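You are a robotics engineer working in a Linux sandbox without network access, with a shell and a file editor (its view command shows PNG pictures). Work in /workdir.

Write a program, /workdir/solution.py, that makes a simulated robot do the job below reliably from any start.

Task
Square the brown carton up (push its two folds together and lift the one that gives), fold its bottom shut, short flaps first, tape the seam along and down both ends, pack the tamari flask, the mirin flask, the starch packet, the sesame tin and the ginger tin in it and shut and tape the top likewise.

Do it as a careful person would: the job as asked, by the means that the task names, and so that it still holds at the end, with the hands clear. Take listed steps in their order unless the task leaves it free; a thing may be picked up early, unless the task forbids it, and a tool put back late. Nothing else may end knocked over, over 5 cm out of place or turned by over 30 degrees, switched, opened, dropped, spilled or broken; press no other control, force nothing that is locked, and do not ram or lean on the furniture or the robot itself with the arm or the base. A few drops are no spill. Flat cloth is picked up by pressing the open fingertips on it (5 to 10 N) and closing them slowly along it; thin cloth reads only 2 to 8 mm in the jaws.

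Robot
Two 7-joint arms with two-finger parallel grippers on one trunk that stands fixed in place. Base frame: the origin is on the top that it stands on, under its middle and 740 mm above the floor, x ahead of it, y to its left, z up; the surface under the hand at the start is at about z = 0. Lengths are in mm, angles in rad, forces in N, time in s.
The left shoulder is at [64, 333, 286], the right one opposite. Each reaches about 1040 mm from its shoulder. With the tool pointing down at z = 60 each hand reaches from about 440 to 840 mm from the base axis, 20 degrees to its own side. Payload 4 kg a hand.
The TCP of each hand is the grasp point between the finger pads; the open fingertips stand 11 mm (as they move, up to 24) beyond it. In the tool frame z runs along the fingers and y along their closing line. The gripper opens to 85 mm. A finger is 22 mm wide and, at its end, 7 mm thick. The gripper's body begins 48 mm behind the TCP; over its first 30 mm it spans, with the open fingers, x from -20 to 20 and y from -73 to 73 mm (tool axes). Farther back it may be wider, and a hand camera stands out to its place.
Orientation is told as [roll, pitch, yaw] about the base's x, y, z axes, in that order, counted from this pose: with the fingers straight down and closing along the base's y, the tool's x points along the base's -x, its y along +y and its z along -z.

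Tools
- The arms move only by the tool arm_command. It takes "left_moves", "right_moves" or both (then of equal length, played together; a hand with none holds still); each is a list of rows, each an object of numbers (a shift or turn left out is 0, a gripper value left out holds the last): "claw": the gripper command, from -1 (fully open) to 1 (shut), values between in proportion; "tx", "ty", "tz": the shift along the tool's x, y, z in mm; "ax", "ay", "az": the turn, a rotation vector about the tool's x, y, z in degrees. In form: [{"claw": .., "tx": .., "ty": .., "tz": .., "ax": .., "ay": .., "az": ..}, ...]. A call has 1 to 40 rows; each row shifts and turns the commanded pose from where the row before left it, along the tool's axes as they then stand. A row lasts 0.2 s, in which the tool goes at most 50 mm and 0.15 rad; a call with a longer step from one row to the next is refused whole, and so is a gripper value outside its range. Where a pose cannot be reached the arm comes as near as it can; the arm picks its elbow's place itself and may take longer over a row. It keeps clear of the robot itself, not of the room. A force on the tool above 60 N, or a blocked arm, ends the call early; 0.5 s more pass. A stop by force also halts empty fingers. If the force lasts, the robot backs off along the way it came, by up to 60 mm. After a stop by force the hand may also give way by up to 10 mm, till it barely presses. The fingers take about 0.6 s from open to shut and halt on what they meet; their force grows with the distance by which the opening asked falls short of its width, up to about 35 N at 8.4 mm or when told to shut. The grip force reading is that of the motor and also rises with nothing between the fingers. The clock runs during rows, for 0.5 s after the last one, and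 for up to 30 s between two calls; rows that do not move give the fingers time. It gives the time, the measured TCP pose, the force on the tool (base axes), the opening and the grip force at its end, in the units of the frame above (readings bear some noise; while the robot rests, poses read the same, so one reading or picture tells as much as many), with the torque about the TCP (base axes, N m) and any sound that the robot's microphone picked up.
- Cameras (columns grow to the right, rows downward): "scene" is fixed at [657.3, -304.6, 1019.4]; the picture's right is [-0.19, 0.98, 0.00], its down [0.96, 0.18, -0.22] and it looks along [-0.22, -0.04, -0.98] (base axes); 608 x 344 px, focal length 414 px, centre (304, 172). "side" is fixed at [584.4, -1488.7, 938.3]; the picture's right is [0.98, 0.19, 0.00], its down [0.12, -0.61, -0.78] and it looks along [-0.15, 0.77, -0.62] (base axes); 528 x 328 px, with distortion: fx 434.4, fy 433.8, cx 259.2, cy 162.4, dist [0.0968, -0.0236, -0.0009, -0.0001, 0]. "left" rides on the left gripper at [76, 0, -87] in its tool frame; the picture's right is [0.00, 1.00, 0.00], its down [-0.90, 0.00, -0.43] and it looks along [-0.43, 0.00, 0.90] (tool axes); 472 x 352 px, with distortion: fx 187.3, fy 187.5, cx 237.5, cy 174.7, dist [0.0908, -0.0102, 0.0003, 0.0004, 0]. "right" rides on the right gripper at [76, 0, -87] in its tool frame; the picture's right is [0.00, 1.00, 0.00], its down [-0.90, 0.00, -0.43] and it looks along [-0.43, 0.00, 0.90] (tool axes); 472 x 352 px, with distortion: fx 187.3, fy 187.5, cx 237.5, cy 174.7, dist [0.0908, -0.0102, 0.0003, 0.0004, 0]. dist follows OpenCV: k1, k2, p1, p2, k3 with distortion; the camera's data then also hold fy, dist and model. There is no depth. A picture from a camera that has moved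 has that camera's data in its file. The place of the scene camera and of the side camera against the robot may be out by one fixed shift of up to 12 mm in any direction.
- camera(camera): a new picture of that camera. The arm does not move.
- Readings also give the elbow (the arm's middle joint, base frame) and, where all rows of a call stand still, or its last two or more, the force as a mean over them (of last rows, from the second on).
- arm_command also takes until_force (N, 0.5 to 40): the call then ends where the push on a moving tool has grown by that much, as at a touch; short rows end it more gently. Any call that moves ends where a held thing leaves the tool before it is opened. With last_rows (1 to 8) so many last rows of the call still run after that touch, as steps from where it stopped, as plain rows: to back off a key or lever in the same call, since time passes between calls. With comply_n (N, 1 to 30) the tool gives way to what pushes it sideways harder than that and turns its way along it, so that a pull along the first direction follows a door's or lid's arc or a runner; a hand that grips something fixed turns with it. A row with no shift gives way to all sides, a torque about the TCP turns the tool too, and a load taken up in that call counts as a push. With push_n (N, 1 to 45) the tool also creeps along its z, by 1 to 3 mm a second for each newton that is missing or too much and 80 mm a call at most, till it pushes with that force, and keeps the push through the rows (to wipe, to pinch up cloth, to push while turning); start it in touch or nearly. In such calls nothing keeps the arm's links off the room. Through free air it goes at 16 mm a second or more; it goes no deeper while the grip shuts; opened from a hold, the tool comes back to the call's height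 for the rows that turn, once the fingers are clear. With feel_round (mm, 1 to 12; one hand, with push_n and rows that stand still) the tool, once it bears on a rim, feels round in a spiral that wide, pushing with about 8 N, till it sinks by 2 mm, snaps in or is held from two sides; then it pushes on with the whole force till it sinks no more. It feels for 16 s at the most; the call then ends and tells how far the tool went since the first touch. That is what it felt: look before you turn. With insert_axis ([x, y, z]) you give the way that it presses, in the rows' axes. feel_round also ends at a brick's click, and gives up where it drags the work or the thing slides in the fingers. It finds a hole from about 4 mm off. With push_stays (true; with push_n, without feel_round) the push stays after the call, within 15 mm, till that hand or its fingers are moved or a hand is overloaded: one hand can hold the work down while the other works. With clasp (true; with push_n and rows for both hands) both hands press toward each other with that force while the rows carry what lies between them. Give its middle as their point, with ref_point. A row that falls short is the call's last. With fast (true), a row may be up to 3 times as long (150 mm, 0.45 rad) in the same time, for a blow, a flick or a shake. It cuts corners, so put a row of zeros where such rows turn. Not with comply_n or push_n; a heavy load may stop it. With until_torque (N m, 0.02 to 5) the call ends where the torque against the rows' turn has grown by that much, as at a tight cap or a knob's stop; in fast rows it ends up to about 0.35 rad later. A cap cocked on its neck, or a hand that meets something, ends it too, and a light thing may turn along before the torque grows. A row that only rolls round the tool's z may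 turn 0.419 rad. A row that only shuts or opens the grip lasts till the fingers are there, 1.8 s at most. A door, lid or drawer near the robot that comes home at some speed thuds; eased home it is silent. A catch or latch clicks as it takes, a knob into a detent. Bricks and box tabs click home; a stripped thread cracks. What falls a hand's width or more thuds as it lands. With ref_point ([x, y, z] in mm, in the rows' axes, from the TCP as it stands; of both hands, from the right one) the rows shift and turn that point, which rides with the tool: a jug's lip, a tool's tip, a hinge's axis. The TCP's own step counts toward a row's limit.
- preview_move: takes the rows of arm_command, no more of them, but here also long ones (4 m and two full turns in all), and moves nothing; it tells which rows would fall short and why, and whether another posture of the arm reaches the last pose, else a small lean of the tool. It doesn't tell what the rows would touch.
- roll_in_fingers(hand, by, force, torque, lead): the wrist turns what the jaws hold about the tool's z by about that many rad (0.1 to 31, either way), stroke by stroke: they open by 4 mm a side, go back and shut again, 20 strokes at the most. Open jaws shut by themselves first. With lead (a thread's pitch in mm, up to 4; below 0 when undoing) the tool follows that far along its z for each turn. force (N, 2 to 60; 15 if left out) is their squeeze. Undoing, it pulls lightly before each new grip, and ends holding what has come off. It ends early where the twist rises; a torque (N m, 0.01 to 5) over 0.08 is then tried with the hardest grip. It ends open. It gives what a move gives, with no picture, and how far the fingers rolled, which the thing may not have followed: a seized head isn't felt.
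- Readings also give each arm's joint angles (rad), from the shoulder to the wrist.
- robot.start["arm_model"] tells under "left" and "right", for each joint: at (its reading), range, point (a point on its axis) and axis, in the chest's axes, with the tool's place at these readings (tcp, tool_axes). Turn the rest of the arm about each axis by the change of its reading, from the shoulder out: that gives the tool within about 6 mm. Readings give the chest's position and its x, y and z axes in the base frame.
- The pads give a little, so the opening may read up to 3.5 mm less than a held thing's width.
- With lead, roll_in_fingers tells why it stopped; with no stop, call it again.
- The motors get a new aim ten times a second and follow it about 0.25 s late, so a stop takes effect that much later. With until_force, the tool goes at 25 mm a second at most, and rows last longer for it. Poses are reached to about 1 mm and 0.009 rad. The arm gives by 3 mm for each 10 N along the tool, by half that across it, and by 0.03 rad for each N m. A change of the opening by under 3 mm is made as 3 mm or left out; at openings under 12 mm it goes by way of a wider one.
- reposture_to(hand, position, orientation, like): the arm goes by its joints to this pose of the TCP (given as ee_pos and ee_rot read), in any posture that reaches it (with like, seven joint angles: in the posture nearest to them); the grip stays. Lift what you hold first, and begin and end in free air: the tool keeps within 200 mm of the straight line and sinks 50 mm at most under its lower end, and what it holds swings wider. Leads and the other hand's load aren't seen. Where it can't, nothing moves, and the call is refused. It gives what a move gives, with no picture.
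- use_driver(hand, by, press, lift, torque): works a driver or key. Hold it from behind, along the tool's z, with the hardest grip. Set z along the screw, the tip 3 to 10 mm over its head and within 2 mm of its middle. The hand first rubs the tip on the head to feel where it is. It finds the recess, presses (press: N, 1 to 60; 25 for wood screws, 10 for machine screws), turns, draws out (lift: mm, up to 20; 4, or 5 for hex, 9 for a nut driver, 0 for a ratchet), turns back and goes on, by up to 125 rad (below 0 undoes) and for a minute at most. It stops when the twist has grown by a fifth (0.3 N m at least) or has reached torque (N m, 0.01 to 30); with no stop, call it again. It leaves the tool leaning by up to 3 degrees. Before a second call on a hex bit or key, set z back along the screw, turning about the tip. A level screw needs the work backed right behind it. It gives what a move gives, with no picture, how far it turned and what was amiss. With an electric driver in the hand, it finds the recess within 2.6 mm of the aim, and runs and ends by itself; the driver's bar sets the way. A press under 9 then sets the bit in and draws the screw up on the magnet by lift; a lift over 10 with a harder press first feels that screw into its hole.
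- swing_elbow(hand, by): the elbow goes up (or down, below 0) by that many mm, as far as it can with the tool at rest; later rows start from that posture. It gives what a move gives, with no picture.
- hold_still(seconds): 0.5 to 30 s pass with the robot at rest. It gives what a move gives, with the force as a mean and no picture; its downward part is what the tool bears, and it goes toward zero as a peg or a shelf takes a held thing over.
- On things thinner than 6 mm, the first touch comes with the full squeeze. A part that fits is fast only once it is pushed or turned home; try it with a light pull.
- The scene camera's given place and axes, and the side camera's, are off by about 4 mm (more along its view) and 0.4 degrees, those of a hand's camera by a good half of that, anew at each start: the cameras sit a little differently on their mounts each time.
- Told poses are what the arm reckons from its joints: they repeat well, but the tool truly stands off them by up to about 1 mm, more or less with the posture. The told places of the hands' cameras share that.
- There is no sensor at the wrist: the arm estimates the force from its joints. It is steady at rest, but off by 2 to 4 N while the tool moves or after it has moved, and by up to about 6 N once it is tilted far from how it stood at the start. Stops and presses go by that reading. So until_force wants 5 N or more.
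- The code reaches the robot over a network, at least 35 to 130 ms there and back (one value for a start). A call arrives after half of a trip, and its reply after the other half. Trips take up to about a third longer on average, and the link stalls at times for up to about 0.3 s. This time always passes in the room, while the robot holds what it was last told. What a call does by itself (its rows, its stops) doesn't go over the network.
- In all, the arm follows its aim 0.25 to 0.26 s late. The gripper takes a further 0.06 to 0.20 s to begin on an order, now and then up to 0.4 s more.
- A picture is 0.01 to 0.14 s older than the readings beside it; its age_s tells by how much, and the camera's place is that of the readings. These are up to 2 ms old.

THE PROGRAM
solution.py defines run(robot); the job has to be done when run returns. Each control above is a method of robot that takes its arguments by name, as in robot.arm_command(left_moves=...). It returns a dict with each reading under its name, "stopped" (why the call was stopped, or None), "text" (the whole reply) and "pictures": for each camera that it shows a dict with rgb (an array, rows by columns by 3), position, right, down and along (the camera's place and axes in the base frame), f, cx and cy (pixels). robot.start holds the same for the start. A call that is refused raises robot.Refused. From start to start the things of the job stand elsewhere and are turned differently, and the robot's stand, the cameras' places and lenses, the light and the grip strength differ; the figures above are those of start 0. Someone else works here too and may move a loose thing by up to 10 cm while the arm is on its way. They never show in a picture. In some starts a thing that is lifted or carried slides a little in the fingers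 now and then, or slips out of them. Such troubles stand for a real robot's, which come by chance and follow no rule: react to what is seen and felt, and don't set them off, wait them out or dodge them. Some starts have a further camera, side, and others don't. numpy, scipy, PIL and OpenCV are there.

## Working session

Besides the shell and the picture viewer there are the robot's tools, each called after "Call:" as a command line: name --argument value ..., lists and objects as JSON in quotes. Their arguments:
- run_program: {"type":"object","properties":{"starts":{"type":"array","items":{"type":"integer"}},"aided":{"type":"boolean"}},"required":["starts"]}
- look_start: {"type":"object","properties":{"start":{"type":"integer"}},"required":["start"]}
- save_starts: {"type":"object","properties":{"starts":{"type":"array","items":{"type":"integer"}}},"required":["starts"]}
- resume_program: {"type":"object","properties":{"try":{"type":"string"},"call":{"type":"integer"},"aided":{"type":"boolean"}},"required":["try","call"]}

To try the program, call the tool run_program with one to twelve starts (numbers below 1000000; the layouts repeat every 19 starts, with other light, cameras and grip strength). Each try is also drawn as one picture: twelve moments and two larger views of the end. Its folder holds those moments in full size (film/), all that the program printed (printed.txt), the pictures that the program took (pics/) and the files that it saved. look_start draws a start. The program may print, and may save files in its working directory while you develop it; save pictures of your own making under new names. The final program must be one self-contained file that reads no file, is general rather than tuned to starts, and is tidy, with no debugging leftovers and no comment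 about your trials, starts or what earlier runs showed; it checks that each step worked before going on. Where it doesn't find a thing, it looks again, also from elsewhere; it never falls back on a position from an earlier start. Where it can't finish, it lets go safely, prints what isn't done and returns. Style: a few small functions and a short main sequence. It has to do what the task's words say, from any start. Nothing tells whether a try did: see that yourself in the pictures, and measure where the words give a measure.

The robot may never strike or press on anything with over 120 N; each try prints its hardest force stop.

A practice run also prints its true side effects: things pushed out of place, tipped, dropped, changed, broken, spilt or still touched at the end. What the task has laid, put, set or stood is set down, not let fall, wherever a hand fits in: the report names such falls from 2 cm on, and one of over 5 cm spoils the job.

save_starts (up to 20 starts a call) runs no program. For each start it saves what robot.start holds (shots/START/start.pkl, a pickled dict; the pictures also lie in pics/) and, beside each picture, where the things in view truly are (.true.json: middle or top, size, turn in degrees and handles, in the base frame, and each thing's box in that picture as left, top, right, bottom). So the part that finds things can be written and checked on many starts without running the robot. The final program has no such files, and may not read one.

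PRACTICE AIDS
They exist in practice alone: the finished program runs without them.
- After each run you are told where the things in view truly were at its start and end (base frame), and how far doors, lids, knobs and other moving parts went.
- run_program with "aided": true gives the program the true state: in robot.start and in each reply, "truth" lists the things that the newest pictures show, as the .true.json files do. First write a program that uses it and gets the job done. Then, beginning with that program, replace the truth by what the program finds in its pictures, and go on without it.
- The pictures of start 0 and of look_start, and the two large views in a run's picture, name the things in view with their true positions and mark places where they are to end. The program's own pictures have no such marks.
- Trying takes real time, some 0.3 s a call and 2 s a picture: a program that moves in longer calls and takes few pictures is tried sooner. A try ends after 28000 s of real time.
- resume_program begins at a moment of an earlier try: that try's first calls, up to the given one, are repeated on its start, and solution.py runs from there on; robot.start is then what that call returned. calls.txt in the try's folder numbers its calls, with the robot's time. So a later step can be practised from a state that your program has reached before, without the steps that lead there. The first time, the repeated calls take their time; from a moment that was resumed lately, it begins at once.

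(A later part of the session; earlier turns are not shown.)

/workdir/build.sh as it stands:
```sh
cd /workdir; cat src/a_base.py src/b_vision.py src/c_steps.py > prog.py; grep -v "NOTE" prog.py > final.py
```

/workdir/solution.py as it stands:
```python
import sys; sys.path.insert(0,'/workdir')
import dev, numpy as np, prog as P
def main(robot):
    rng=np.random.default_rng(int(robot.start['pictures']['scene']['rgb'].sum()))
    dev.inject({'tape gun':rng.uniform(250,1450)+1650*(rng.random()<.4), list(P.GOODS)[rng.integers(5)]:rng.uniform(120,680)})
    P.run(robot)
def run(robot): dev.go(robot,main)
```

```bash
cd /workdir; sed -n 1,400p src/c_steps.py
```

```text
# ---------------------------------------------------------------- finding things, and trying again

LYING, STANDING = spot(222, 190, 72), spot(230, 225, 105)
WORK, LANDING = spot(250, 145, 120), spot(265, 160, 85)
CARTON_AREA, GUN_AREA, GOODS_AREA = shift(800, -50, 0), shift(1030, 0, 0), shift(560, -20, 0)
LOOKOUT = {L: watch([130, 340, 430], [235, 150, 90], -Z, 10),
           R: watch([430, 60, 430], [235, 150, 90], -Z, 10)}
REST = shift(-30, 270, 400) @ lean(0, 0, 90)


def toward_shoulder(tool):
    """The pose, drawn in toward the right shoulder as far as the arm's reach asks."""
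    wrist = limbs(R, tool)[1]
    return shift(-unit(wrist) * max(0, np.linalg.norm(wrist) - 715)) @ tool


def survey(bot, *names):
    """Look the table over from above until the places of these things are known."""
    usual = {'carton': CARTON_AREA, 'tape gun': GUN_AREA}.get(names[0], GOODS_AREA)
    first, second = ((-110, -80), (50, 10)), ((-120, 60), (20, -130))
    rounds = [(usual, first, 250, 0), (usual, second, 340, 0)]
    rounds += [(area, first, 340, 0) for area in (GOODS_AREA, CARTON_AREA) if area is not usual]
    rounds += [(usual, first + second, 340, .15)]
    bot.grip(R, 85)
    for area, stations, reach, doubt in rounds:
        views = []
        for x, y in stations:
            tool = watch([x, y, 470], [x / 2, y / 2 + 10, 0], Y, 12)
            bot.travel(R, toward_shoulder(area @ tool))
            views.append(bot.look(R))
        for name in names:
            frame = None if name in bot.places else locate(bot, views, name, area, reach, 180, doubt)
            if frame is not None:
                bot.places[name] = frame
        missing = [name for name in names if name not in bot.places]
        if not missing:
            return
    raise Trouble('cannot find the ' + ', the '.join(missing))


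def close_in(bot, name, hover):
    """Bring the right hand to hover(frame) until its camera finds the thing where it is expected."""
    for doubt in (0, 0, .05, .1, .1):
        if name not in bot.places:
            survey(bot, name)
        expected = bot.places.pop(name)
        bot.travel(R, hover(expected))
        seen = locate(bot, [bot.look(R)], name, expected, 110, 40, doubt)
        if seen is not None:
            bot.places[name] = seen
            if gap(seen, expected)[0] < 15:
                if not near(hover(seen), hover(expected), 40, 15):
                    bot.travel(R, hover(seen))
                return seen
    raise Trouble(f'cannot make out the {name} from close by')


def find_carton(bot, finder, hands=(R, L)):
    """What a finder makes of the carton between the arms; the hands given go to their lookouts."""
    for rise in (0, 70):
        for hand in hands:
            bot.grip(hand, 85)
            bot.travel(hand, raised(LOOKOUT[hand], rise))
        found = finder([bot.look(hand) for hand in HANDS])
        if found is not None:
            return found
    raise Trouble('cannot make out the carton')


def find_box(bot, hands=(R, L), **expected):
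    """Look at the standing carton, expecting these changes."""
    bot.box = find_carton(bot, lambda views: locate_box(views, bot.box._replace(**expected)), hands)
    return bot.box


def back_off(bot, hands=HANDS):
    """Set down what is still carried, let go, and draw the hands up out of the way."""
    with suppress(Trouble):
        if bot.width(R) > 15:
            stow_gun(bot)
    with suppress(Trouble):
        if bot.carrying and bot.width(R) > 2:
            bot.feel(R, raised(bot.goal[R], 20 - bot.goal[R][2, 3]))
    bot.lost_hold |= bool(bot.carrying)
    bot.carrying = None
    for hand in hands:
        tool = bot.goal[hand] = bot.tool(hand)
        if tool[2, 3] < 300:
            bot.grip(hand, min(85, bot.width(hand) + 12))
            clear = raised(backed(tool, 25), 90)
            homeward = 70 * unit(SHOULDER[hand] + 400 * Z - clear[:3, 3])
            with suppress(Trouble):
                bot.go(hand, [backed(tool, 25), clear, shift(homeward) @ clear], step=25)


def retry(step, bot, *arguments, hands=HANDS):
    """Run a step; after trouble back its hands off, look at the standing carton and repeat it."""
    for _ in range(3):
        try:
            return step(bot, *arguments)
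        except Trouble as trouble:
            print(f'Trying again: {trouble}.')
            back_off(bot, hands)
            if hands == HANDS and bot.box:
                find_box(bot)
    return step(bot, *arguments)


# ---------------------------------------------------------------- squaring up
# The flat carton's frame lies under its middle, y pointing from the bottom flaps to the top flaps.

FLAT, AJAR, SPRUNG = 2, 39, 49  # corner angles at first, and once squared: lying, and hanging free
UPSIDE_DOWN, UPRIGHT = 169, 100  # heights of the standing carton's upper folds


def pinch(hinge, along=0, slope=0):
    """The tool pose that pinches a flap; the hinge's y axis runs out along the flap."""
    return hinge @ shift(along, 55, 0) @ turn(Z, slope) @ aim(0, -Y, x=X)


def lying_flap(flat, corner, angle):
    """Hinge of the upper long bottom flap when the carton lies, opened to a corner angle."""
    return flat @ shift(140 * cos(corner) - 70, -48, 6 + 140 * sin(corner)) @ turn(X, 180 - angle)


def standing_flap(frame, side, corner, angle):
    """Hinge of a long bottom flap when the carton stands on its top flaps, opened to a corner angle."""
    middle = side * (70 * np.array([cos(corner), sin(corner), 0]) + 2 * Y) + UPSIDE_DOWN * Z
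    return frame @ shift(middle) @ turn(Z, 90 - 90 * side) @ turn(X, 90 - angle)


def close_on_flap(bot, hand):
    bot.grip(hand, 0)
    check(2 < bot.width(hand) < 6, 'the flap is not between the fingers')


def raise_flap(bot):
    """Hold the flat carton down with one finger and bend a bottom flap up with the other."""
    def straddle(flat, roll, width, press, y=-25):
        """The hand rolled about its holding fingertip, which stands at y on the carton."""
        def tool(x, roll):
            hand = aim([0, -width / 2, tip(width)], -Z, x=X)
            return flat @ shift(x, y, 13 - press) @ turn(X, -roll) @ hand

        reached = (x for x in (60, 35, 10) if reaches(R, raised(tool(x, -5), 60), tool(x, 55)))
        return tool(next(reached, -10), roll)

    def hover(flat):
        return toward_shoulder(raised(straddle(flat, -5, 85, 0, -45), 150))

    bot.grip(R, 85)
    flat = close_in(bot, 'carton', hover)
    bot.go(R, straddle(flat, -5, 85, -15, -45))
    bot.go(R, [straddle(flat, -5, 85, -3, y) for y in (-45, -25)], step=5)
    bot.go(R, straddle(flat, -5, 85, 5), step=5)
    bot.grip(R, 77)
    bot.go(R, [straddle(flat, roll, 80, 8) for roll in (0, 5, 10)])
    bot.grip(R, 62)
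    bot.go(R, [straddle(flat, roll, 65, 8, -32) for roll in range(14, 57, 6)])
    check(bot.state['right_grip_force'] > 3, 'the flap slid off the finger')
    bot.go(R, straddle(flat, 55, 85, -3), 85, wait=3)
    bot.places['carton'] = flat @ shift(0, 22, 0)
    bot.go(R, [backed(bot.goal[R], 30), hover(bot.places['carton'])])
    return close_in(bot, 'carton', hover)


def take_carton(bot, flat, corner):
    """Pinch the raised flap and lift the carton; gives the hand's pose against the flap's hinge."""
    def approach(angle, along, slope):
        grasp = pinch(lying_flap(flat, corner, angle), along, slope)
        return backed(grasp, 45), grasp

    def suits(tools):
        return reaches(R, *tools) and min(clearance(R, tool, 40, [BACK_OF_TABLE]) for tool in tools) > 20

    choices = [(angle, along, slope) for angle in (30, 40, 50, 62)
               for slope in (0, 15, 28) for along in (0, -40, -75) if slope - along < 100]
    choice = next((choice for choice in choices if suits(approach(*choice))), None)
    check(choice, 'the carton lies out of reach')
    before, grasp = approach(*choice)
    bot.grip(R, min(85, 144 * sin(choice[0] - 26) + 17 + corner / 2))
    bot.travel(R, toward_shoulder(raised(before, 70)))
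    bot.go(R, before)
    bot.go(R, grasp, step=15)
    close_on_flap(bot, R)
    bot.carrying = 'carton'
    bot.places.pop('carton', None)
    lying, grasp = lying_flap(flat, corner, choice[0]), pinch(np.eye(4), *choice[1:])
    hanging = aim([*lying[:2, 3], 255], np.cross(lying[:3, 0], Z), y=Z)
    lift = [pose(blend(lying, hanging, rise)[:3, 3], blend(lying, hanging, share)[:3, :3])
            for rise, share in ((.15, .05), (.6, .4), (1, 1))]
    bot.go(R, [toward_shoulder(frame @ grasp) for frame in lift])
    return grasp


def carry_carton(bot, grasp, stations, hinge):
    """Carry the hanging carton through these places, and lower it until its flap's hinge is in place."""
    for x, y, yaw in stations:
        bot.travel(R, spot(x, y, yaw, 255) @ turn(X, 90) @ grasp)
    bot.travel(R, raised(hinge @ grasp, max(60, 160 - hinge[2, 3])))
    bot.go(R, hinge @ grasp, step=12)
    check(bot.width(R) > 2, 'the carton slipped out of the fingers')


def fetch_carton(bot):
    """Bring the flat carton over the goods and lay it where both hands reach its folds."""
    grasp = take_carton(bot, raise_flap(bot), FLAT)
    hinges = [lying_flap(LYING, FLAT, angle) for angle in (55, 45, 35)]
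    hinge = next((hinge for hinge in hinges if reaches(R, hinge @ grasp)), hinges[-1])
    carry_carton(bot, grasp, [(680, -120, -10), (520, 20, 10), (330, 180, 50)], hinge)
    bot.carrying = None
    bot.grip(R, 55)
    bot.go(R, [backed(bot.goal[R], 40), raised(backed(bot.goal[R], 60), 100)], step=20)


def push_folds(bot):
    """Push the two folds together and lift the far one until the carton is square; gives its frame."""
    def hands(corner, squeeze, up=0):
        near_fold = [squeeze - 170, 0, 2.5 + 11 * sin(corner / 3) + up]
        far_fold = [30 + 140 * cos(corner) + 4 * sin(corner) - squeeze, 0, 144 * sin(corner) + up]
        return (touch(flat, lean(-corner / 3, 0, 180), near_fold, -X),
                touch(flat, lean(-corner / 5, 0, 180), far_fold, X))

    def follow(*stations, **options):
        bot.move(*zip(*[hands(*station) for station in stations]), **options)

    flat = find_carton(bot, lambda views: locate(bot, views, 'carton', LYING, 110, 30, .2))
    bot.grip_both(0, 0)
    for hand, tool in zip(HANDS, hands(FLAT, -10, 130)):
        bot.travel(hand, tool)
    follow((FLAT, -10, 25))
    follow((FLAT, -10), (FLAT, 6), (8, 10), (8, 18), step=4, wait=2)
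    follow((15, 15), (25, 8), (35, 4), *[(corner, 2) for corner in range(50, 91, 10)], step=8, wait=2)
    follow((75, 2), (60, 1), (45, 0), (AJAR, -3), (AJAR, -15), step=12)
    follow((AJAR, -15, 130))
    bot.travel(L, REST)
    return flat


def stand_carton(bot):
    """Square the carton up, and stand it on its top flaps with the right hand holding a bottom flap."""
    grasp = take_carton(bot, push_folds(bot), AJAR)
    hinge = standing_flap(STANDING, -1, SPRUNG, 28)
    carry_carton(bot, grasp, [(280, 200, 0)], hinge)
    bot.grip(R, 13)
    bot.go(R, pinch(hinge), step=10, swing=4)
    close_on_flap(bot, R)


def set_corners(bot):
    """Overbend the corners by the two long flaps, so that they spring back to square."""
    def hands(stations):
        return ([pinch(standing_flap(frame, 1, corner, 3), -70) for frame, corner in stations],
                [pinch(standing_flap(frame, -1, corner, 28)) for frame, corner in stations])

    grasp = pinch(standing_flap(STANDING, 1, SPRUNG, 0), -70)
    bot.grip(L, 70)
    bot.travel(L, raised(grasp, 60))
    bot.go(L, grasp, step=15)
    close_on_flap(bot, L)
    bot.move(*hands([(STANDING, corner) for corner in np.linspace(SPRUNG, 135, 13)]), step=10, wait=10)
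    bot.move(*hands([(STANDING, corner) for corner in np.linspace(135, 90, 8)]), step=10)
    bot.move(*hands([(raised(blend(STANDING, WORK, share), 4 * sin(180 * share)), 90)
                     for share in np.linspace(0, 1, 6)]), step=10)
    bot.carrying = None
    bot.grip_both(20, 20)
    bot.move(backed(bot.goal[L], 70), backed(bot.goal[R], 70), step=20)


def square_up(bot):
    bot.go(L, pose([240, 220, 380], bot.goal[L][:3, :3]))
    bot.travel(L, REST)
    retry(fetch_carton, bot, hands=[R])
    retry(stand_carton, bot)
    set_corners(bot)
    bot.box = Box(WORK, UPSIDE_DOWN, (0, 0, 0, -26))
    find_box(bot)


# ---------------------------------------------------------------- folding the flaps

HOLDING = slant(302, 26, 180)  # the left hand's attitude on the shut flaps


def shove(bot, goal):
    """Slide the open carton over the table by its short flaps."""
    def hands(frame, z):
        return [touch(frame, lean(0, 0, 180 + 90 * side), [102 * side, 0, box.top + z]) for side in (1, -1)]

    box = bot.box
    if near(box.frame, goal, 15, 6):
        return
    bot.grip_both(40, 40)
    for hand, tool in zip((R, L), hands(box.frame, 100)[::-1]):
        bot.travel(hand, tool)
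    bot.move(*hands(box.frame, 30), step=20)
    bot.grip_both(0, 0)
    path = [hands(blend(box.frame, goal, share), 32) for share in np.linspace(0, 1, 8)]
    bot.move(*zip(*path), step=12, wait=2)
    bot.move(*hands(goal, 30), {L: 25, R: 25}, wait=2)
    bot.move(*hands(goal, 100))
    check(near(find_box(bot, frame=goal).frame, goal, 15, 6), 'the carton did not slide into place')


def fold_short_flaps(bot):
    """Overbend both short flaps at once, so that they stay nearly shut and the carton in place."""
    def stroke(side, toward_x, toward_y):
        return [touch(box.frame, lean(toward_x * share, toward_y * share, 90 - 90 * side),
                      [side * (102 - inward), 0, box.top + z], 0 * Z)
                for inward, z, share in ((-28, 91, 0), (-28, 48, 0), (10, 46, .3), (35, 28, .7),
                                         (50, 1, 1), (52, -37, 1), (50, 1, 1), (50, 101, 1))]

    box = bot.box
    left, right = stroke(1, 25, 0), stroke(-1, -7, -4)
    bot.grip_both(0, 0)
    bot.travel(R, right[0])
    bot.travel(L, left[0], swivel=15)
    bot.move(left[1:5], right[1:5], step=12, wait=2)
    bot.move(left[5], right[5], step=8, wait=10)
    bot.move(left[6:], right[6:], step=20)
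    check(min(find_box(bot, flaps=(70, 70, *box.flaps[2:])).flaps[:2]) > 45, 'a short flap did not fold')


def on_flap(box, side, attitude, x, angle, radius, off=0):
    """Fingertips against the outside of a long flap, at a radius from its fold."""
    normal = np.array([0, side * cos(angle), sin(angle)])
    point = np.array([x, side * (72 - radius * sin(angle)), box.top - 2 + radius * cos(angle)])
    return touch(box.frame, attitude, point + (2 + off) * normal, normal)


def on_seam(box, x, y, z, width=85):
    return touch(box.frame, HOLDING, [x, y, box.top + z], width=width)


def hold_seam(bot):
    for z in (1, -5):
        bot.go(L, on_seam(bot.box, -55, 0, z, 65), 65, step=8, wait=2)


def fold_long_flaps(bot):
    """Fold the long flaps over the short ones, and leave the left hand holding both down."""
    def on_short_flaps(z):
        return touch(box.frame, slant(90, 15), [0, -36, box.top + z], width=85)

    box = bot.box
    left, right = partial(on_flap, box, 1, HOLDING, -20), partial(on_flap, box, -1, slant(38, 33), 35)
    first, second = box.flaps[2:]
    bot.grip_both(0, 85)
    bot.travel(L, left(first, 105, 4))
    bot.go(L, left(first, 64, 12), step=20)
    if first < 30:
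        bot.travel(R, on_short_flaps(100))
        bot.go(R, [on_short_flaps(23), on_short_flaps(-30)], step=20)
    sweep = [left(angle, 63 - angle / 4) for angle in np.linspace(first, 90, 16)]
    bot.go(L, [*sweep, left(90, 40, -4)], step=6, wait=2)
    if first < 30:
        bot.go(R, [on_short_flaps(18), on_short_flaps(100)], 85, step=20)
    bot.go(R, right(second, 105, 14), 0)
    sweep = [right(angle, 52 - angle / 20) for angle in np.linspace(second, 90, 12)]
    bot.go(R, [right(second, 55, 12), *sweep, right(90, 47, -4)], step=12, wait=2)
    hold_seam(bot)
    bot.go(R, right(90, 27, 110))


def press_long_flaps(bot):
    """Hold down long flaps that are already more than half shut."""
    bot.travel(L, on_seam(bot.box, -20, 72, 110))
    bot.go(L, on_seam(bot.box, -35, 0, 70))
    bot.go(L, on_seam(bot.box, -35, 0, 5), step=8)
    hold_seam(bot)


# ---------------------------------------------------------------- taping
# The gun's frame lies under its middle, x from the handle to the roller, z along the roll's axle.

ROLLER = np.array([142, -50.5, 29])
GUN_GRASP = shift(-55, -17, 25.5) @ turn(Y, -39) @ DOWN
GUN_AT_HAND = spot(950, -25, 90)
GUN_AIRBORNE = spot(800, -20, 90, 171) @ GUN_GRASP
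TAIL = 46  # how far the tape runs down each end


def at_hand(gun):
    return reaches(R, gun @ GUN_GRASP, backed(gun @ GUN_GRASP, 60))


def right_gun(bot):
    """Let an overturned gun swing from the end of its handle, and lay it down on its plate."""
    def on_nose(nose, angle, slope=0):
        """The hand at the end of the handle when the gun leans on its nose at an angle."""
        point = -275 * cos(angle), 0, 27 + 275 * sin(angle)
        return nose @ shift(point) @ turn(Y, -slope) @ turn(Z, spin) @ DOWN

    def hover(frame):
        return toward_shoulder(watch(at(frame, [-40, 0, 300]), frame[:3, 3], Y, 15))

    nose = close_in(bot, 'overturned gun', hover) @ shift(145, 17, 0)
    spin = 0 if reaches(R, nose @ shift(-275, 0, 100) @ DOWN) else 180
    del bot.places['overturned gun']
```

```bash
cd /workdir; sed -n 400,770p src/c_steps.py
```

```text
    del bot.places['overturned gun']
    bot.travel(R, raised(on_nose(nose, 0), 110))
    bot.go(R, raised(on_nose(nose, 0), 30), 55)
    bot.feel(R, on_nose(nose, 0))
    bot.grip(R, 19.5)
    bot.carrying = 'overturned gun'
    bot.go(R, [on_nose(nose @ shift(-1.5 * angle, 0, 0), angle) for angle in range(10, 91, 10)], step=15)
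    bot.go(R, raised(bot.goal[R], 45), step=15, wait=4)
    bot.grip(R, 0)
    check(18 < bot.width(R) < 27, 'the handle of the tape gun is not between the fingers')
    nose, spin = spot(860, 110, 90), 180 - spin
    bot.travel(R, shift(840, -20, 350) @ DOWN)
    bot.go(R, raised(on_nose(nose, 50, 50), 70))
    bot.go(R, on_nose(nose, 50, 50), step=15)
    bot.grip(R, 19.5)
    bot.go(R, [on_nose(nose, angle, angle) for angle in range(44, 0, -5)], step=12)
    bot.carrying = None
    bot.grip(R, 55)
    bot.go(R, raised(bot.goal[R], 100), 85)


def find_gun(bot):
    """Where the gun lies; one that a fall has overturned is righted first."""
    if 'tape gun' not in bot.places:
        try:
            survey(bot, 'tape gun')
        except Trouble:
            right_gun(bot)
            survey(bot, 'tape gun')
    return bot.places['tape gun']


def slide_gun(bot, goal):
    """Press two fingertips on the roll and slide the gun over the table."""
    def on_roll(frame, z):
        attitude = slant(-90, np.clip((frame[0, 3] - 930) / 5, 15, 52))
        return touch(frame, attitude, [38, -12, 54 + z], width=70)

    def hover(frame):
        return toward_shoulder(on_roll(frame, 130))

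    find_gun(bot)
    bot.grip(R, 85)
    gun = close_in(bot, 'tape gun', hover)
    bot.homes.setdefault('tape gun', gun)
    if near(gun, goal, 15, 10):
        return
    bot.go(R, on_roll(gun, 15), 70)
    bot.go(R, on_roll(gun, -10), step=6, wait=2)
    bot.go(R, [on_roll(blend(gun, goal, share), -10) for share in np.linspace(0, 1, 16)], step=15, wait=2)
    bot.go(R, hover(goal), 85)
    bot.places['tape gun'] = goal
    check(near(close_in(bot, 'tape gun', hover), goal, 20, 15), 'the tape gun did not slide into place')


def fetch_gun(bot):
    """Take the gun by its handle, after sliding it nearer if it lies too far out for that."""
    def hover(frame):
        return toward_shoulder(raised(backed(frame @ GUN_GRASP, 60), 70))

    if not at_hand(find_gun(bot)):
        slide_gun(bot, GUN_AT_HAND)
    bot.grip(R, 85)
    gun = close_in(bot, 'tape gun', hover)
    check(at_hand(gun), 'the tape gun lies out of reach')
    bot.go(R, backed(gun @ GUN_GRASP, 60), 55)
    bot.feel(R, gun @ GUN_GRASP)
    bot.grip(R, 0)
    check(18 < bot.width(R) < 27, 'the handle of the tape gun is not between the fingers')
    bot.carrying = 'tape gun'
    bot.homes.setdefault('tape gun', bot.places.pop('tape gun'))
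    bot.go(R, raised(bot.goal[R], 20), step=10)
    bot.go(R, GUN_AIRBORNE)
    gun_grasp(bot)


def gun_grasp(bot, last=None):
    """The tool's pose in the frame of the gun that it holds; the last one if the gun is not made out."""
    gun = locate_held_gun(bot.look(R), bot.tool(R) @ inv(GUN_GRASP))
    grasp = last if gun is None else inv(gun) @ bot.tool(R)
    check(grasp is not None and bot.width(R) > 18, 'the tape gun slipped in the fingers')
    return grasp


def stow_gun(bot):
    """Lay the gun down where it came from, or as near to that as the hand reaches."""
    if bot.carrying != 'tape gun':
        return
    place = bot.homes['tape gun'] if at_hand(bot.homes['tape gun']) else GUN_AT_HAND
    bot.goal[R] = bot.tool(R)
    if bot.goal[R][0, 3] < 520:
        bot.go(R, pose([520, 40, 300], blend(bot.goal[R], GUN_AIRBORNE, .4)[:3, :3]))
    bot.go(R, GUN_AIRBORNE)
    grasp = place @ gun_grasp(bot, GUN_GRASP)
    bot.go(R, raised(grasp, 25))
    bot.feel(R, raised(grasp, -3), step=3)
    bot.carrying, bot.places['tape gun'] = None, place
    bot.grip(R, 55)
    bot.go(R, [backed(grasp, 60), toward_shoulder(raised(backed(grasp, 60), 120))])


def run_tape(bot):
    """Roll the tape up the far end, along the seam and down the near end, and cut it off."""
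    def gun(x, z, slope):
        """The gun with its roller at x and z from the middle of the top, its handle raised by slope."""
        return box.frame @ shift(x, 0, box.top + z) @ turn(Y, slope) @ aim(0, -Y, x=X) @ shift(-ROLLER)

    def roll(*stations, step=5, **options):
        path = []
        for a, b in zip(stations, stations[1:]):
            count = int(max(np.hypot(b[0] - a[0], b[1] - a[1]) / step, abs(b[2] - a[2]) / 2)) + 1
            path += [gun(*station) @ grasp for station in np.linspace(a, b, count + 1)[1:]]
        bot.go(R, path, **options)

    box, hold = bot.box, partial(on_seam, bot.box)
    ready = gun(125, 60, 80) @ GUN_GRASP
    bot.go(R, [pose([420, 120, 380], blend(bot.goal[R], ready, .7)[:3, :3]), ready])
    grasp = gun_grasp(bot)
    roll((125, 60, 80), (127, 30, 82), (127, -TAIL, 82), step=20)
    roll((127, -TAIL, 82), (102, -TAIL, 82), step=3, wait=2)
    roll((102, -TAIL, 82), (102, -6, 82), (101, 4, 82), (97, 10, 82), (86, 10, 82), (80, 5, 82), (60, 4, 80))
    bot.go(L, [hold(-55, 0, 30), hold(40, 105, 70)], 85)
    grasp = gun_grasp(bot, grasp)
    roll((60, 4, 80), (-15, -1, 55))
    grasp = gun_grasp(bot, grasp)
    roll((-15, -1, 55), (-90, -4, 30.5))
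    bot.go(L, [hold(45, 0, 30), hold(45, 0, -7)], step=15)
    roll((-90, -4, 30.5), (-132, -3, 30), step=4)
    box = box._replace(frame=box.frame @ shift(0, 6, 0))  # pressing turns the gun aside in the jaws
    roll((-132, -3, 30), (-132, -14, 30), (-122, -14, 30), step=4)
    press = dict(push_n=7, insert_axis=(box.frame[:3, 0] @ bot.goal[R][:3, :3]).tolist())
    bot.go(R, bot.goal[R], wait=7, **press)
    bot.go(R, raised(bot.goal[R], 14 - TAIL), step=4, **press)
    x, _, z = at(inv(box.frame) @ bot.goal[R] @ inv(grasp), ROLLER) - box.top * Z
    roll((x, z, 30), (x, z, 54))
    roll((x, z, 54), (x - 40, z, 54), (-170, 60, 50), step=20)
    bot.box = bot.box._replace(bare=48)
    bot.go(L, hold(45, 40, 150), 85)


def seal(bot):
    """Fold the upper flaps, short ones first, and tape the seam."""
    if max(bot.box.flaps) < 15:
        shove(bot, WORK)
    if min(bot.box.flaps[:2]) < 45:
        fold_short_flaps(bot)
    (fold_long_flaps if min(bot.box.flaps[2:]) < 45 else press_long_flaps)(bot)
    pressing = bot.goal[L]
    check(min(find_box(bot, [R], flaps=(90,) * 4).flaps[2:]) > 75, 'a long flap is not shut')
    retry(fetch_gun, bot, hands=[R])
    bot.go(L, pressing)  # any stop of the other hand lets this one go slack
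    run_tape(bot)
    retry(stow_gun, bot, hands=[R])
    box = find_box(bot)
    bot.travel(R, box.frame @ watch([-205, -80, box.top + 130], [-100, 0, box.top - 30], -Z, 15))
    check(min(box.flaps[2:]) > 65 and is_taped([bot.look(hand) for hand in HANDS], box),
          'the tape does not hold the seam')


def return_gun(bot):
    retry(slide_gun, bot, bot.homes['tape gun'], hands=[R])


# ---------------------------------------------------------------- turning over and packing

Good = namedtuple('Good', 'slot attitude sidestep')
GOODS = {'tamari flask': Good((72, -8, 8), lean(-25, 0, 90), 0),
         'mirin flask': Good((34, -8, 8), lean(0, 0, 90), 12),
         'starch packet': Good((-63, -8, 8), lean(25, 0, 90), 0),
         'sesame tin': Good((-16, 33, 4), lean(0, -20, 0), 0),
         'ginger tin': Good((-16, -33, 4), lean(0, 20, 0), 0)}
BACK_OF_TABLE = shift(800, 190, 0) @ turn(X, -27) @ shift(0, 50, 0), (720, 100, 300)


def turn_over(bot):
    """Clasp the carton between the left fingertips and the open right hand, and roll it over them."""
    def hands(middle, left_lean, right_lean, roll, off):
        edge = np.sign(90 - right_lean) * 10 * (1 - sin(right_lean))
        return (touch(middle, lean(-20, left_lean, 90), [0, 74 + off, -10 * sin(left_lean)], Y),
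                touch(middle @ turn(Y, roll), lean(0, -right_lean, 90), [0, -74 - off, edge], -Y, 60))

    def follow(*stations, off=-4, **options):
        path = [stations[0]]
        for a, b in zip(stations, stations[1:]):
            change = np.subtract(b[1:], a[1:])
            count = int(max(gap(a[0], b[0])[0] / 25, *np.abs(change) / 5)) + 1
            path += [(blend(a[0], b[0], share), *a[1:] + share * change)
                     for share in np.linspace(0, 1, count + 1)[1:]]
        bot.move(*zip(*[hands(*station, off) for station in path]), **options)

    start, aloft, end = raised(bot.box.frame, 89), spot(295, 110, 68, 205), raised(LANDING, 80)
    bot.grip_both(0, 60)
    for hand, tool, height in zip(HANDS, hands(start, 20, 17, 0, 15), (110, 150)):
        bot.travel(hand, raised(tool, height))
    follow((start, 20, 17, 0), off=15)
    follow((start, 20, 17, 0), step=4, wait=2)
    follow((start, 20, 17, 0), (raised(start, 60), 20, 17, 0),
           (blend(raised(start, 110), aloft, .7), 22, 30, 0), (aloft, 34, 65, 25))
    follow((aloft, 34, 65, 25), (aloft, 34, 90, 90), (aloft, 34, 115, 155))
    follow((aloft, 34, 115, 155), (blend(aloft, end, .3), 26, 140, 180), (raised(end, 15), 20, 155, 180))
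    follow((end, 20, 155, 180), step=4, wait=1)
    follow((end, 20, 155, 180), off=20, step=10)
    follow((raised(end, 130), 20, 155, 180), off=20)
    bot.box = Box(LANDING, UPRIGHT, (0, 0, 0, 0))
    find_box(bot)


def bend_long_flaps(bot, path, outcome):
    """Lead the fingertips along mirrored paths of points and normals, to leave the flaps at an angle."""
    def stroke(side):
        attitude, mirror = lean(-12 * (side > 0), 11 * side, 90 + 90 * side), np.array([1, side, 1])
        return [touch(bot.box.frame, attitude, point * mirror, normal * mirror) for point, normal in path]

    left, right = stroke(1), stroke(-1)
    bot.grip_both(0, 0)
    bot.travel(R, right[0])
    bot.travel(L, left[0])
    bot.move(left[1:-2], right[1:-2], step=12, wait=5)
    bot.move(left[-2:], right[-2:], step=20)
    box = find_box(bot, flaps=(*bot.box.flaps[:2], outcome, outcome))
    check(max(abs(flap - outcome) for flap in box.flaps[2:]) < 18, 'a long flap did not bend')


def splay(bot):
    """Bend the long flaps outward, out of the packing hand's way."""
    def inside(angle, radius=52, off=2):
        normal = np.array([0, -cos(angle), sin(angle)])
        return [0, 72 + radius * sin(angle), 98 + radius * cos(angle)] + off * normal, normal

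    sweep = map(inside, [*range(0, 106, 7), 105, 105, 105, *range(91, 34, -14)])
    bend_long_flaps(bot, [inside(0, 110, 8), inside(0, 52, 8), *sweep, inside(35, 130)], -52)


def unsplay(bot):
    """Stand the long flaps up again."""
    def outside(angle, off=0, up=0):
        return np.array([0, 74 + 72 * sin(angle) + off, 80 + 72 * cos(angle) + up]), Y

    sweep = map(outside, np.linspace(62, 0, 10))
    path = [outside(62, 14, 90), outside(62, 14), *sweep, outside(0, 15), outside(0, 15, 60)]
    bend_long_flaps(bot, path, -16)


def choose_grasp(size, frame, blocks):
    """The most upright grasp across a good that the arm reaches and that keeps clear of the blocks."""
    def drawback(choice):
        pitch, tool = choice
        room = clearance(R, tool, width + 20, blocks)
        return abs(pitch) / 8 + max(0, 10 - room) / 3 + abs(posture(R, tool)[6]) / 10

    length, width, height = size
    choices = [(pitch, backed(frame @ spot(0, 0, yaw, height - 18) @ turn(Y, pitch) @ DOWN, tip(width)))
               for yaw in range(0, 360, 180 if length > width else 30) for pitch in range(-32, 33, 8)]
    choices = [(pitch, tool) for pitch, tool in choices
               if reaches(R, tool, backed(tool, 50), raised(tool, 110))]
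    check(choices, 'one of the goods lies out of reach')
    return min(choices, key=drawback)[1]


def pick(bot, name):
    """Lift a good; gives the frame in which it lay and the tool's pose in that frame."""
    def hover(frame):
        return raised(choose_grasp(bot.looks[name].size, frame, blocks), 110)

    blocks = [(bot.places[other], bot.looks[other].size) for other in GOODS
              if other != name and other in bot.places]
    blocks += [(bot.box.frame, (218, 282, 150)), BACK_OF_TABLE]
    bot.grip(R, 85)
    frame = close_in(bot, name, hover)
    grasp, width = raised(hover(frame), -110), bot.looks[name].size[1]
    bot.go(R, backed(grasp, 50), width + 20)
    bot.feel(R, grasp)
    check(near(bot.goal[R], grasp, 6, 5), f'the fingers met something on the way to the {name}')
    bot.grip(R, 0)
    check(abs(bot.width(R) - width) < 6, f'the {name} is not between the fingers')
    bot.carrying = name
    del bot.places[name]
    bot.go(R, raised(grasp, 80))
    bot.travel(R, raised(grasp, 210))
    return frame, inv(frame) @ grasp


def set_down(bot, name, tool):
    width = bot.looks[name].size[1]
    bot.feel(R, raised(tool, -1), step=4)
    check(bot.width(R) > width - 6, f'the {name} slipped out of the fingers')
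    bot.carrying = None
    bot.grip(R, width + 7)
    bot.go(R, backed(bot.goal[R], 30), step=8)
    bot.go(R, backed(bot.goal[R], 170))


def put(bot, name, origin, grasp):
    """Lower the good onto its slot, the hand leaning away from the nearest wall."""
    def tool(aside=0):
        block = np.multiply(look.size, np.argwhere(np.ones((2, 2, 2))) - [.5, .5, 0])
        corners = at(attitude @ inv(grasp), block)
        foot = *corners[:, :2].mean(axis=0), corners[:, 2].min()
        return bot.box.frame @ shift(np.subtract(slot, foot) - aside * X) @ attitude

    look, (slot, attitude, sidestep) = bot.looks[name], GOODS[name]
    bot.travel(R, backed(tool(sidestep), 215))
    views = [bot.look(hand) for hand in HANDS]
    bot.box = bot.box._replace(frame=(locate_box(views, bot.box) or bot.box).frame)
    slide = slide_in_jaws(views[1], look, bot.tool(R), grasp)
    grasp = grasp @ shift(-slide, 0, 0)
    if abs(slide) > 21:
        bot.travel(R, raised(origin @ grasp, 210))
        bot.go(R, raised(origin @ grasp, 50))
        set_down(bot, name, origin @ grasp)
        bot.places[name] = origin
        raise Trouble(f'the {name} slid in the fingers')
    bot.go(R, [backed(tool(sidestep), 200), backed(tool(sidestep), 50)], step=25)
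    if sidestep:
        bot.feel(R, backed(tool(sidestep), 4))
    set_down(bot, name, tool())


def look_inside(bot):
    bot.travel(L, REST)
    bot.travel(R, bot.box.frame @ watch([0, 10, 330], [0, 0, 0], Y, 10))
    return contents(bot.look(R), bot.box)


def pack_good(bot, name, before):
    """Pack a good, unless it has slipped out of the fingers into the carton."""
    bot.travel(L, REST)
    if name in bot.places or not has_gained(before, look_inside(bot)):
        put(bot, name, *pick(bot, name))
        check(has_gained(before, look_inside(bot)), f'the {name} is not in the carton')


def pack(bot):
    survey(bot, *GOODS)
    nearest = min(bot.places[name][0, 3] for name in GOODS)
    retry(shove, bot, spot(np.clip(nearest - 210, 185, 265), 175, 85))
    retry(splay, bot)
    for name in GOODS:
        retry(pack_good, bot, name, look_inside(bot))
    find_box(bot)
    retry(unsplay, bot)


# ---------------------------------------------------------------- the job

STAGES = (('squaring the carton up', square_up),
          ('shutting and taping its bottom', partial(retry, seal)),
          ('turning it over', turn_over),
          ('packing it', pack),
          ('shutting and taping its top', partial(retry, seal)),
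          ('putting the tape gun back', return_gun))


def run(robot):
    bot = Bot(robot)
    for index, (_, stage) in enumerate(STAGES):
        try:
            stage(bot)
        except Trouble as trouble:
            print(f'Stopped: {trouble}. Not done:', ', '.join(name for name, _ in STAGES[index:]) + '.')
            with suppress(Trouble):
                back_off(bot)
            return
    print('The carton is packed and taped shut.')
```

```bash
cd /workdir; sh build.sh; cp final.py solution.py; python -m py_compile solution.py && echo ok; awk 'length>110' solution.py | wc -l; grep -n "NOTE" solution.py; python -m pyflakes solution.py 2>/dev/null; wc -l solution.py; cat src/b_vision.py | sed -n 1,140p
```

```text
ok
0
1404 solution.py

# ---------------------------------------------------------------- seeing

def tones(rgb):
    """Lightness and two colour differences; exposure and colour cast only add constants to them."""
    mix = np.float32([[.15, 1, 0], [.3, -1, -1], [.05, 0, 1]])
    return np.log(np.asarray(rgb, np.float32) + 15) @ mix


def blur(image, sigma):
    return cv2.GaussianBlur(image, (0, 0), sigma)


class View:
    """A picture, read at points of the room."""

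    def __init__(self, picture, hands=(), mount=0):
        self.picture, self.layers = picture, {}
        axes = np.column_stack([picture[axis] for axis in ('right', 'down', 'along')])
        self.frame = BASE @ pose(picture['position'], axes) @ shift(mount)
        self.eye = self.frame[:3, 3]
        self.tones = tones(picture['rgb'])
        self.free = np.ones(self.tones.shape[:2], np.float32)
        for tool, width in hands:
            self.mask(*hand_balls(tool, width))
        slopes = blur(np.log(picture['rgb'].astype(np.float32) + 15), .7)
        gx, gy = (cv2.Sobel(slopes, -1, *order, scale=1 / 8) for order in ((1, 0), (0, 1)))
        strength = np.sqrt((gx * gx + gy * gy).sum(axis=2) + 1e-9)
        doubled = np.dstack([(gx * gx - gy * gy).sum(axis=2), (2 * gx * gy).sum(axis=2)])
        self.edges = doubled * (self.free / strength / (blur(strength, 3) + .02))[..., None]

    def mask(self, centres, radii):
        """Blank out what these balls hide."""
        depths = at(inv(self.frame), centres)[:, 2]
        for pixel, radius, depth in zip(self.pixels(centres, pose(0)), radii, depths):
            if depth > radius + 30:
                size = int((radius + 5) * self.picture['f'] / depth)
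                cv2.circle(self.free, pixel.astype(int).tolist(), size, 0, -1)

    def pixels(self, points, frames):
        """Columns and rows of points, for each of the frames that they may belong to."""
        picture, to_camera = self.picture, (inv(self.frame) @ frames).astype(np.float32)
        flat = np.reshape(points, (-1, 3)).astype(np.float32)
        x, y, z = np.moveaxis(to_camera[..., :3, :3] @ flat.T + to_camera[..., :3, 3:], -2, 0)
        x, y = x / np.maximum(z, 1), y / np.maximum(z, 1)
        k1, k2 = np.float32(picture.get('dist', (0, 0))[:2])
        square = np.minimum(x * x + y * y, 4)
        scale = picture['f'] * (1 + k1 * square + k2 * square ** 2)
        pixels = np.stack([x * scale + picture['cx'], y * scale + picture['cy']], axis=-1)
        return pixels.reshape(*np.shape(frames)[:-2], *np.shape(points)[:-1], 2).astype(np.float32)

    def read(self, layer, pixels, sigma=.5):
        """A layer's values at pixels, blurred by about sigma pixels; zero outside the picture."""
        key = layer, round(2 * np.log2(max(sigma, .5)))
        if key not in self.layers:
            self.layers[key] = blur(getattr(self, layer), 2 ** (key[1] / 2))
        table = pixels.reshape(-1, pixels.shape[-2], 2)
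        values = [cv2.remap(self.layers[key], table[first:first + 30000], None, cv2.INTER_LINEAR)
                  for first in range(0, len(table), 30000)]
        return np.concatenate(values).reshape(*pixels.shape[:-1], -1)

    def spread(self, frames, length):
        """How many pixels a length takes up at the frames' place."""
        return length * self.picture['f'] / np.linalg.norm(frames[:, :3, 3].mean(axis=0) - self.eye)

    def edge_fit(self, lines, frames, slack):
        """For each frame and each short line, how clearly an edge runs along it."""
        start, end = (self.pixels(lines[..., index, :], frames) for index in (0, 1))
        dx, dy = np.moveaxis(end - start, -1, 0)
        seen = self.read('edges', (start + end) / 2, self.spread(frames, slack))
        along = seen[..., 0] * (dy * dy - dx * dx) - seen[..., 1] * 2 * dx * dy
        return np.tanh(along / (dx * dx + dy * dy + .05))

    def colour_fit(self, look, frames, slack):
        """For each frame, the correlation of the tones seen at a look's spots with its own."""
        def covariance(a, b):
            sums = [np.einsum('fs,fsc->fc', weights, values) for values in (a, b)]
            return np.einsum('fs,fsc,fsc->f', weights, a, b) - (sums[0] * sums[1]).sum(axis=1) / total

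        pixels = self.pixels(look.spots, frames)
        seen = self.read('tones', pixels, self.spread(frames, slack))
        own = np.broadcast_to(look.tones, seen.shape)
        weights = self.read('free', pixels)[..., 0] * look.weights
        total = weights.sum(axis=1) + 1e-6
        contrast = covariance(own, own)
        scale = np.sqrt(np.maximum((covariance(seen, seen) + .1 * contrast) * contrast, 1e-3))
        return covariance(seen, own) / scale * np.minimum(1, 1.25 * total / look.weights.sum())


def around(reach, step, swing, notch):
    """A grid of slides and turns in the x-y plane."""
    slides, turns = (size * np.arange(-round(span / size), round(span / size) + 1)
                     for span, size in ((reach, step), (swing, notch)))
    frames = np.tile([turn(Z, angle) for angle in turns], (len(slides), len(slides), 1, 1, 1))
    frames[..., 0, 3], frames[..., 1, 3] = slides[:, None, None], slides[:, None]
    return frames.reshape(-1, 4, 4)


def best_frame(rate, middle, reach, step, swing, notch):
    """The best rated frame near a given one, and its rating, by a search in ever finer rounds."""
    frames = middle @ around(reach, step, swing, notch)
    while True:
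        ratings = rate(frames, step / 3)
        leaders = np.argsort(-ratings)[:len(frames) // 80 + 4]
        if step < .5:
            return frames[leaders[0]], ratings[leaders[0]]
        step, notch = step * .55, notch * .55
        frames = (frames[leaders, None] @ around(step, step, notch, notch)).reshape(-1, 4, 4)


def trace(corners, spacing):
    """Short lines, as pairs of points, spread along a chain of corners."""
    corners, lines = np.asarray(corners, float), []
    for a, b in zip(corners, corners[1:]):
        count = max(1, round(np.linalg.norm(b - a) / spacing))
        ends = np.outer([-1, 1], unit(b - a))
        lines += [a + (b - a) * (index + .5) / count + ends for index in range(count)]
    return np.array(lines)


def mount_error(view, tool, width):
    """How far a hand's camera sits from its told place, judged by the edges of the finger pads."""
    inner = trace([(11, 0, 0), (-11, 0, 0), (-11, 0, -37)], 4)
    side = trace([(11, 2, 0), (11, 7, 0), (11, 7, -37), (11, 2, -37), (11, 2, 0)], 3)
    pad = np.vstack([inner, side]) + [0, width / 2, tip(width)]
    lines, offset = np.vstack([pad, pad * [1, -1, 1]]), 0
    for step, count in ((1, 11), (.4, 3), (.15, 3)):
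        offsets = offset + step * (np.argwhere(np.ones([2 * count + 1] * 3)) - count)
        frames = tool @ np.array([shift(offset) for offset in offsets])
        ratings = view.edge_fit(lines, frames, step / 2).mean(axis=1)
        offset = offsets[ratings.argmax()]
    NOTE.append(ratings.max())
    return -offset @ CAMERA[:3, :3] * (ratings.max() > .55)


def oblong(x0, x1, y0, y1):
    return [(x0, y0), (x1, y0), (x1, y1), (x0, y1)]


def disc(x, y, radius):
```

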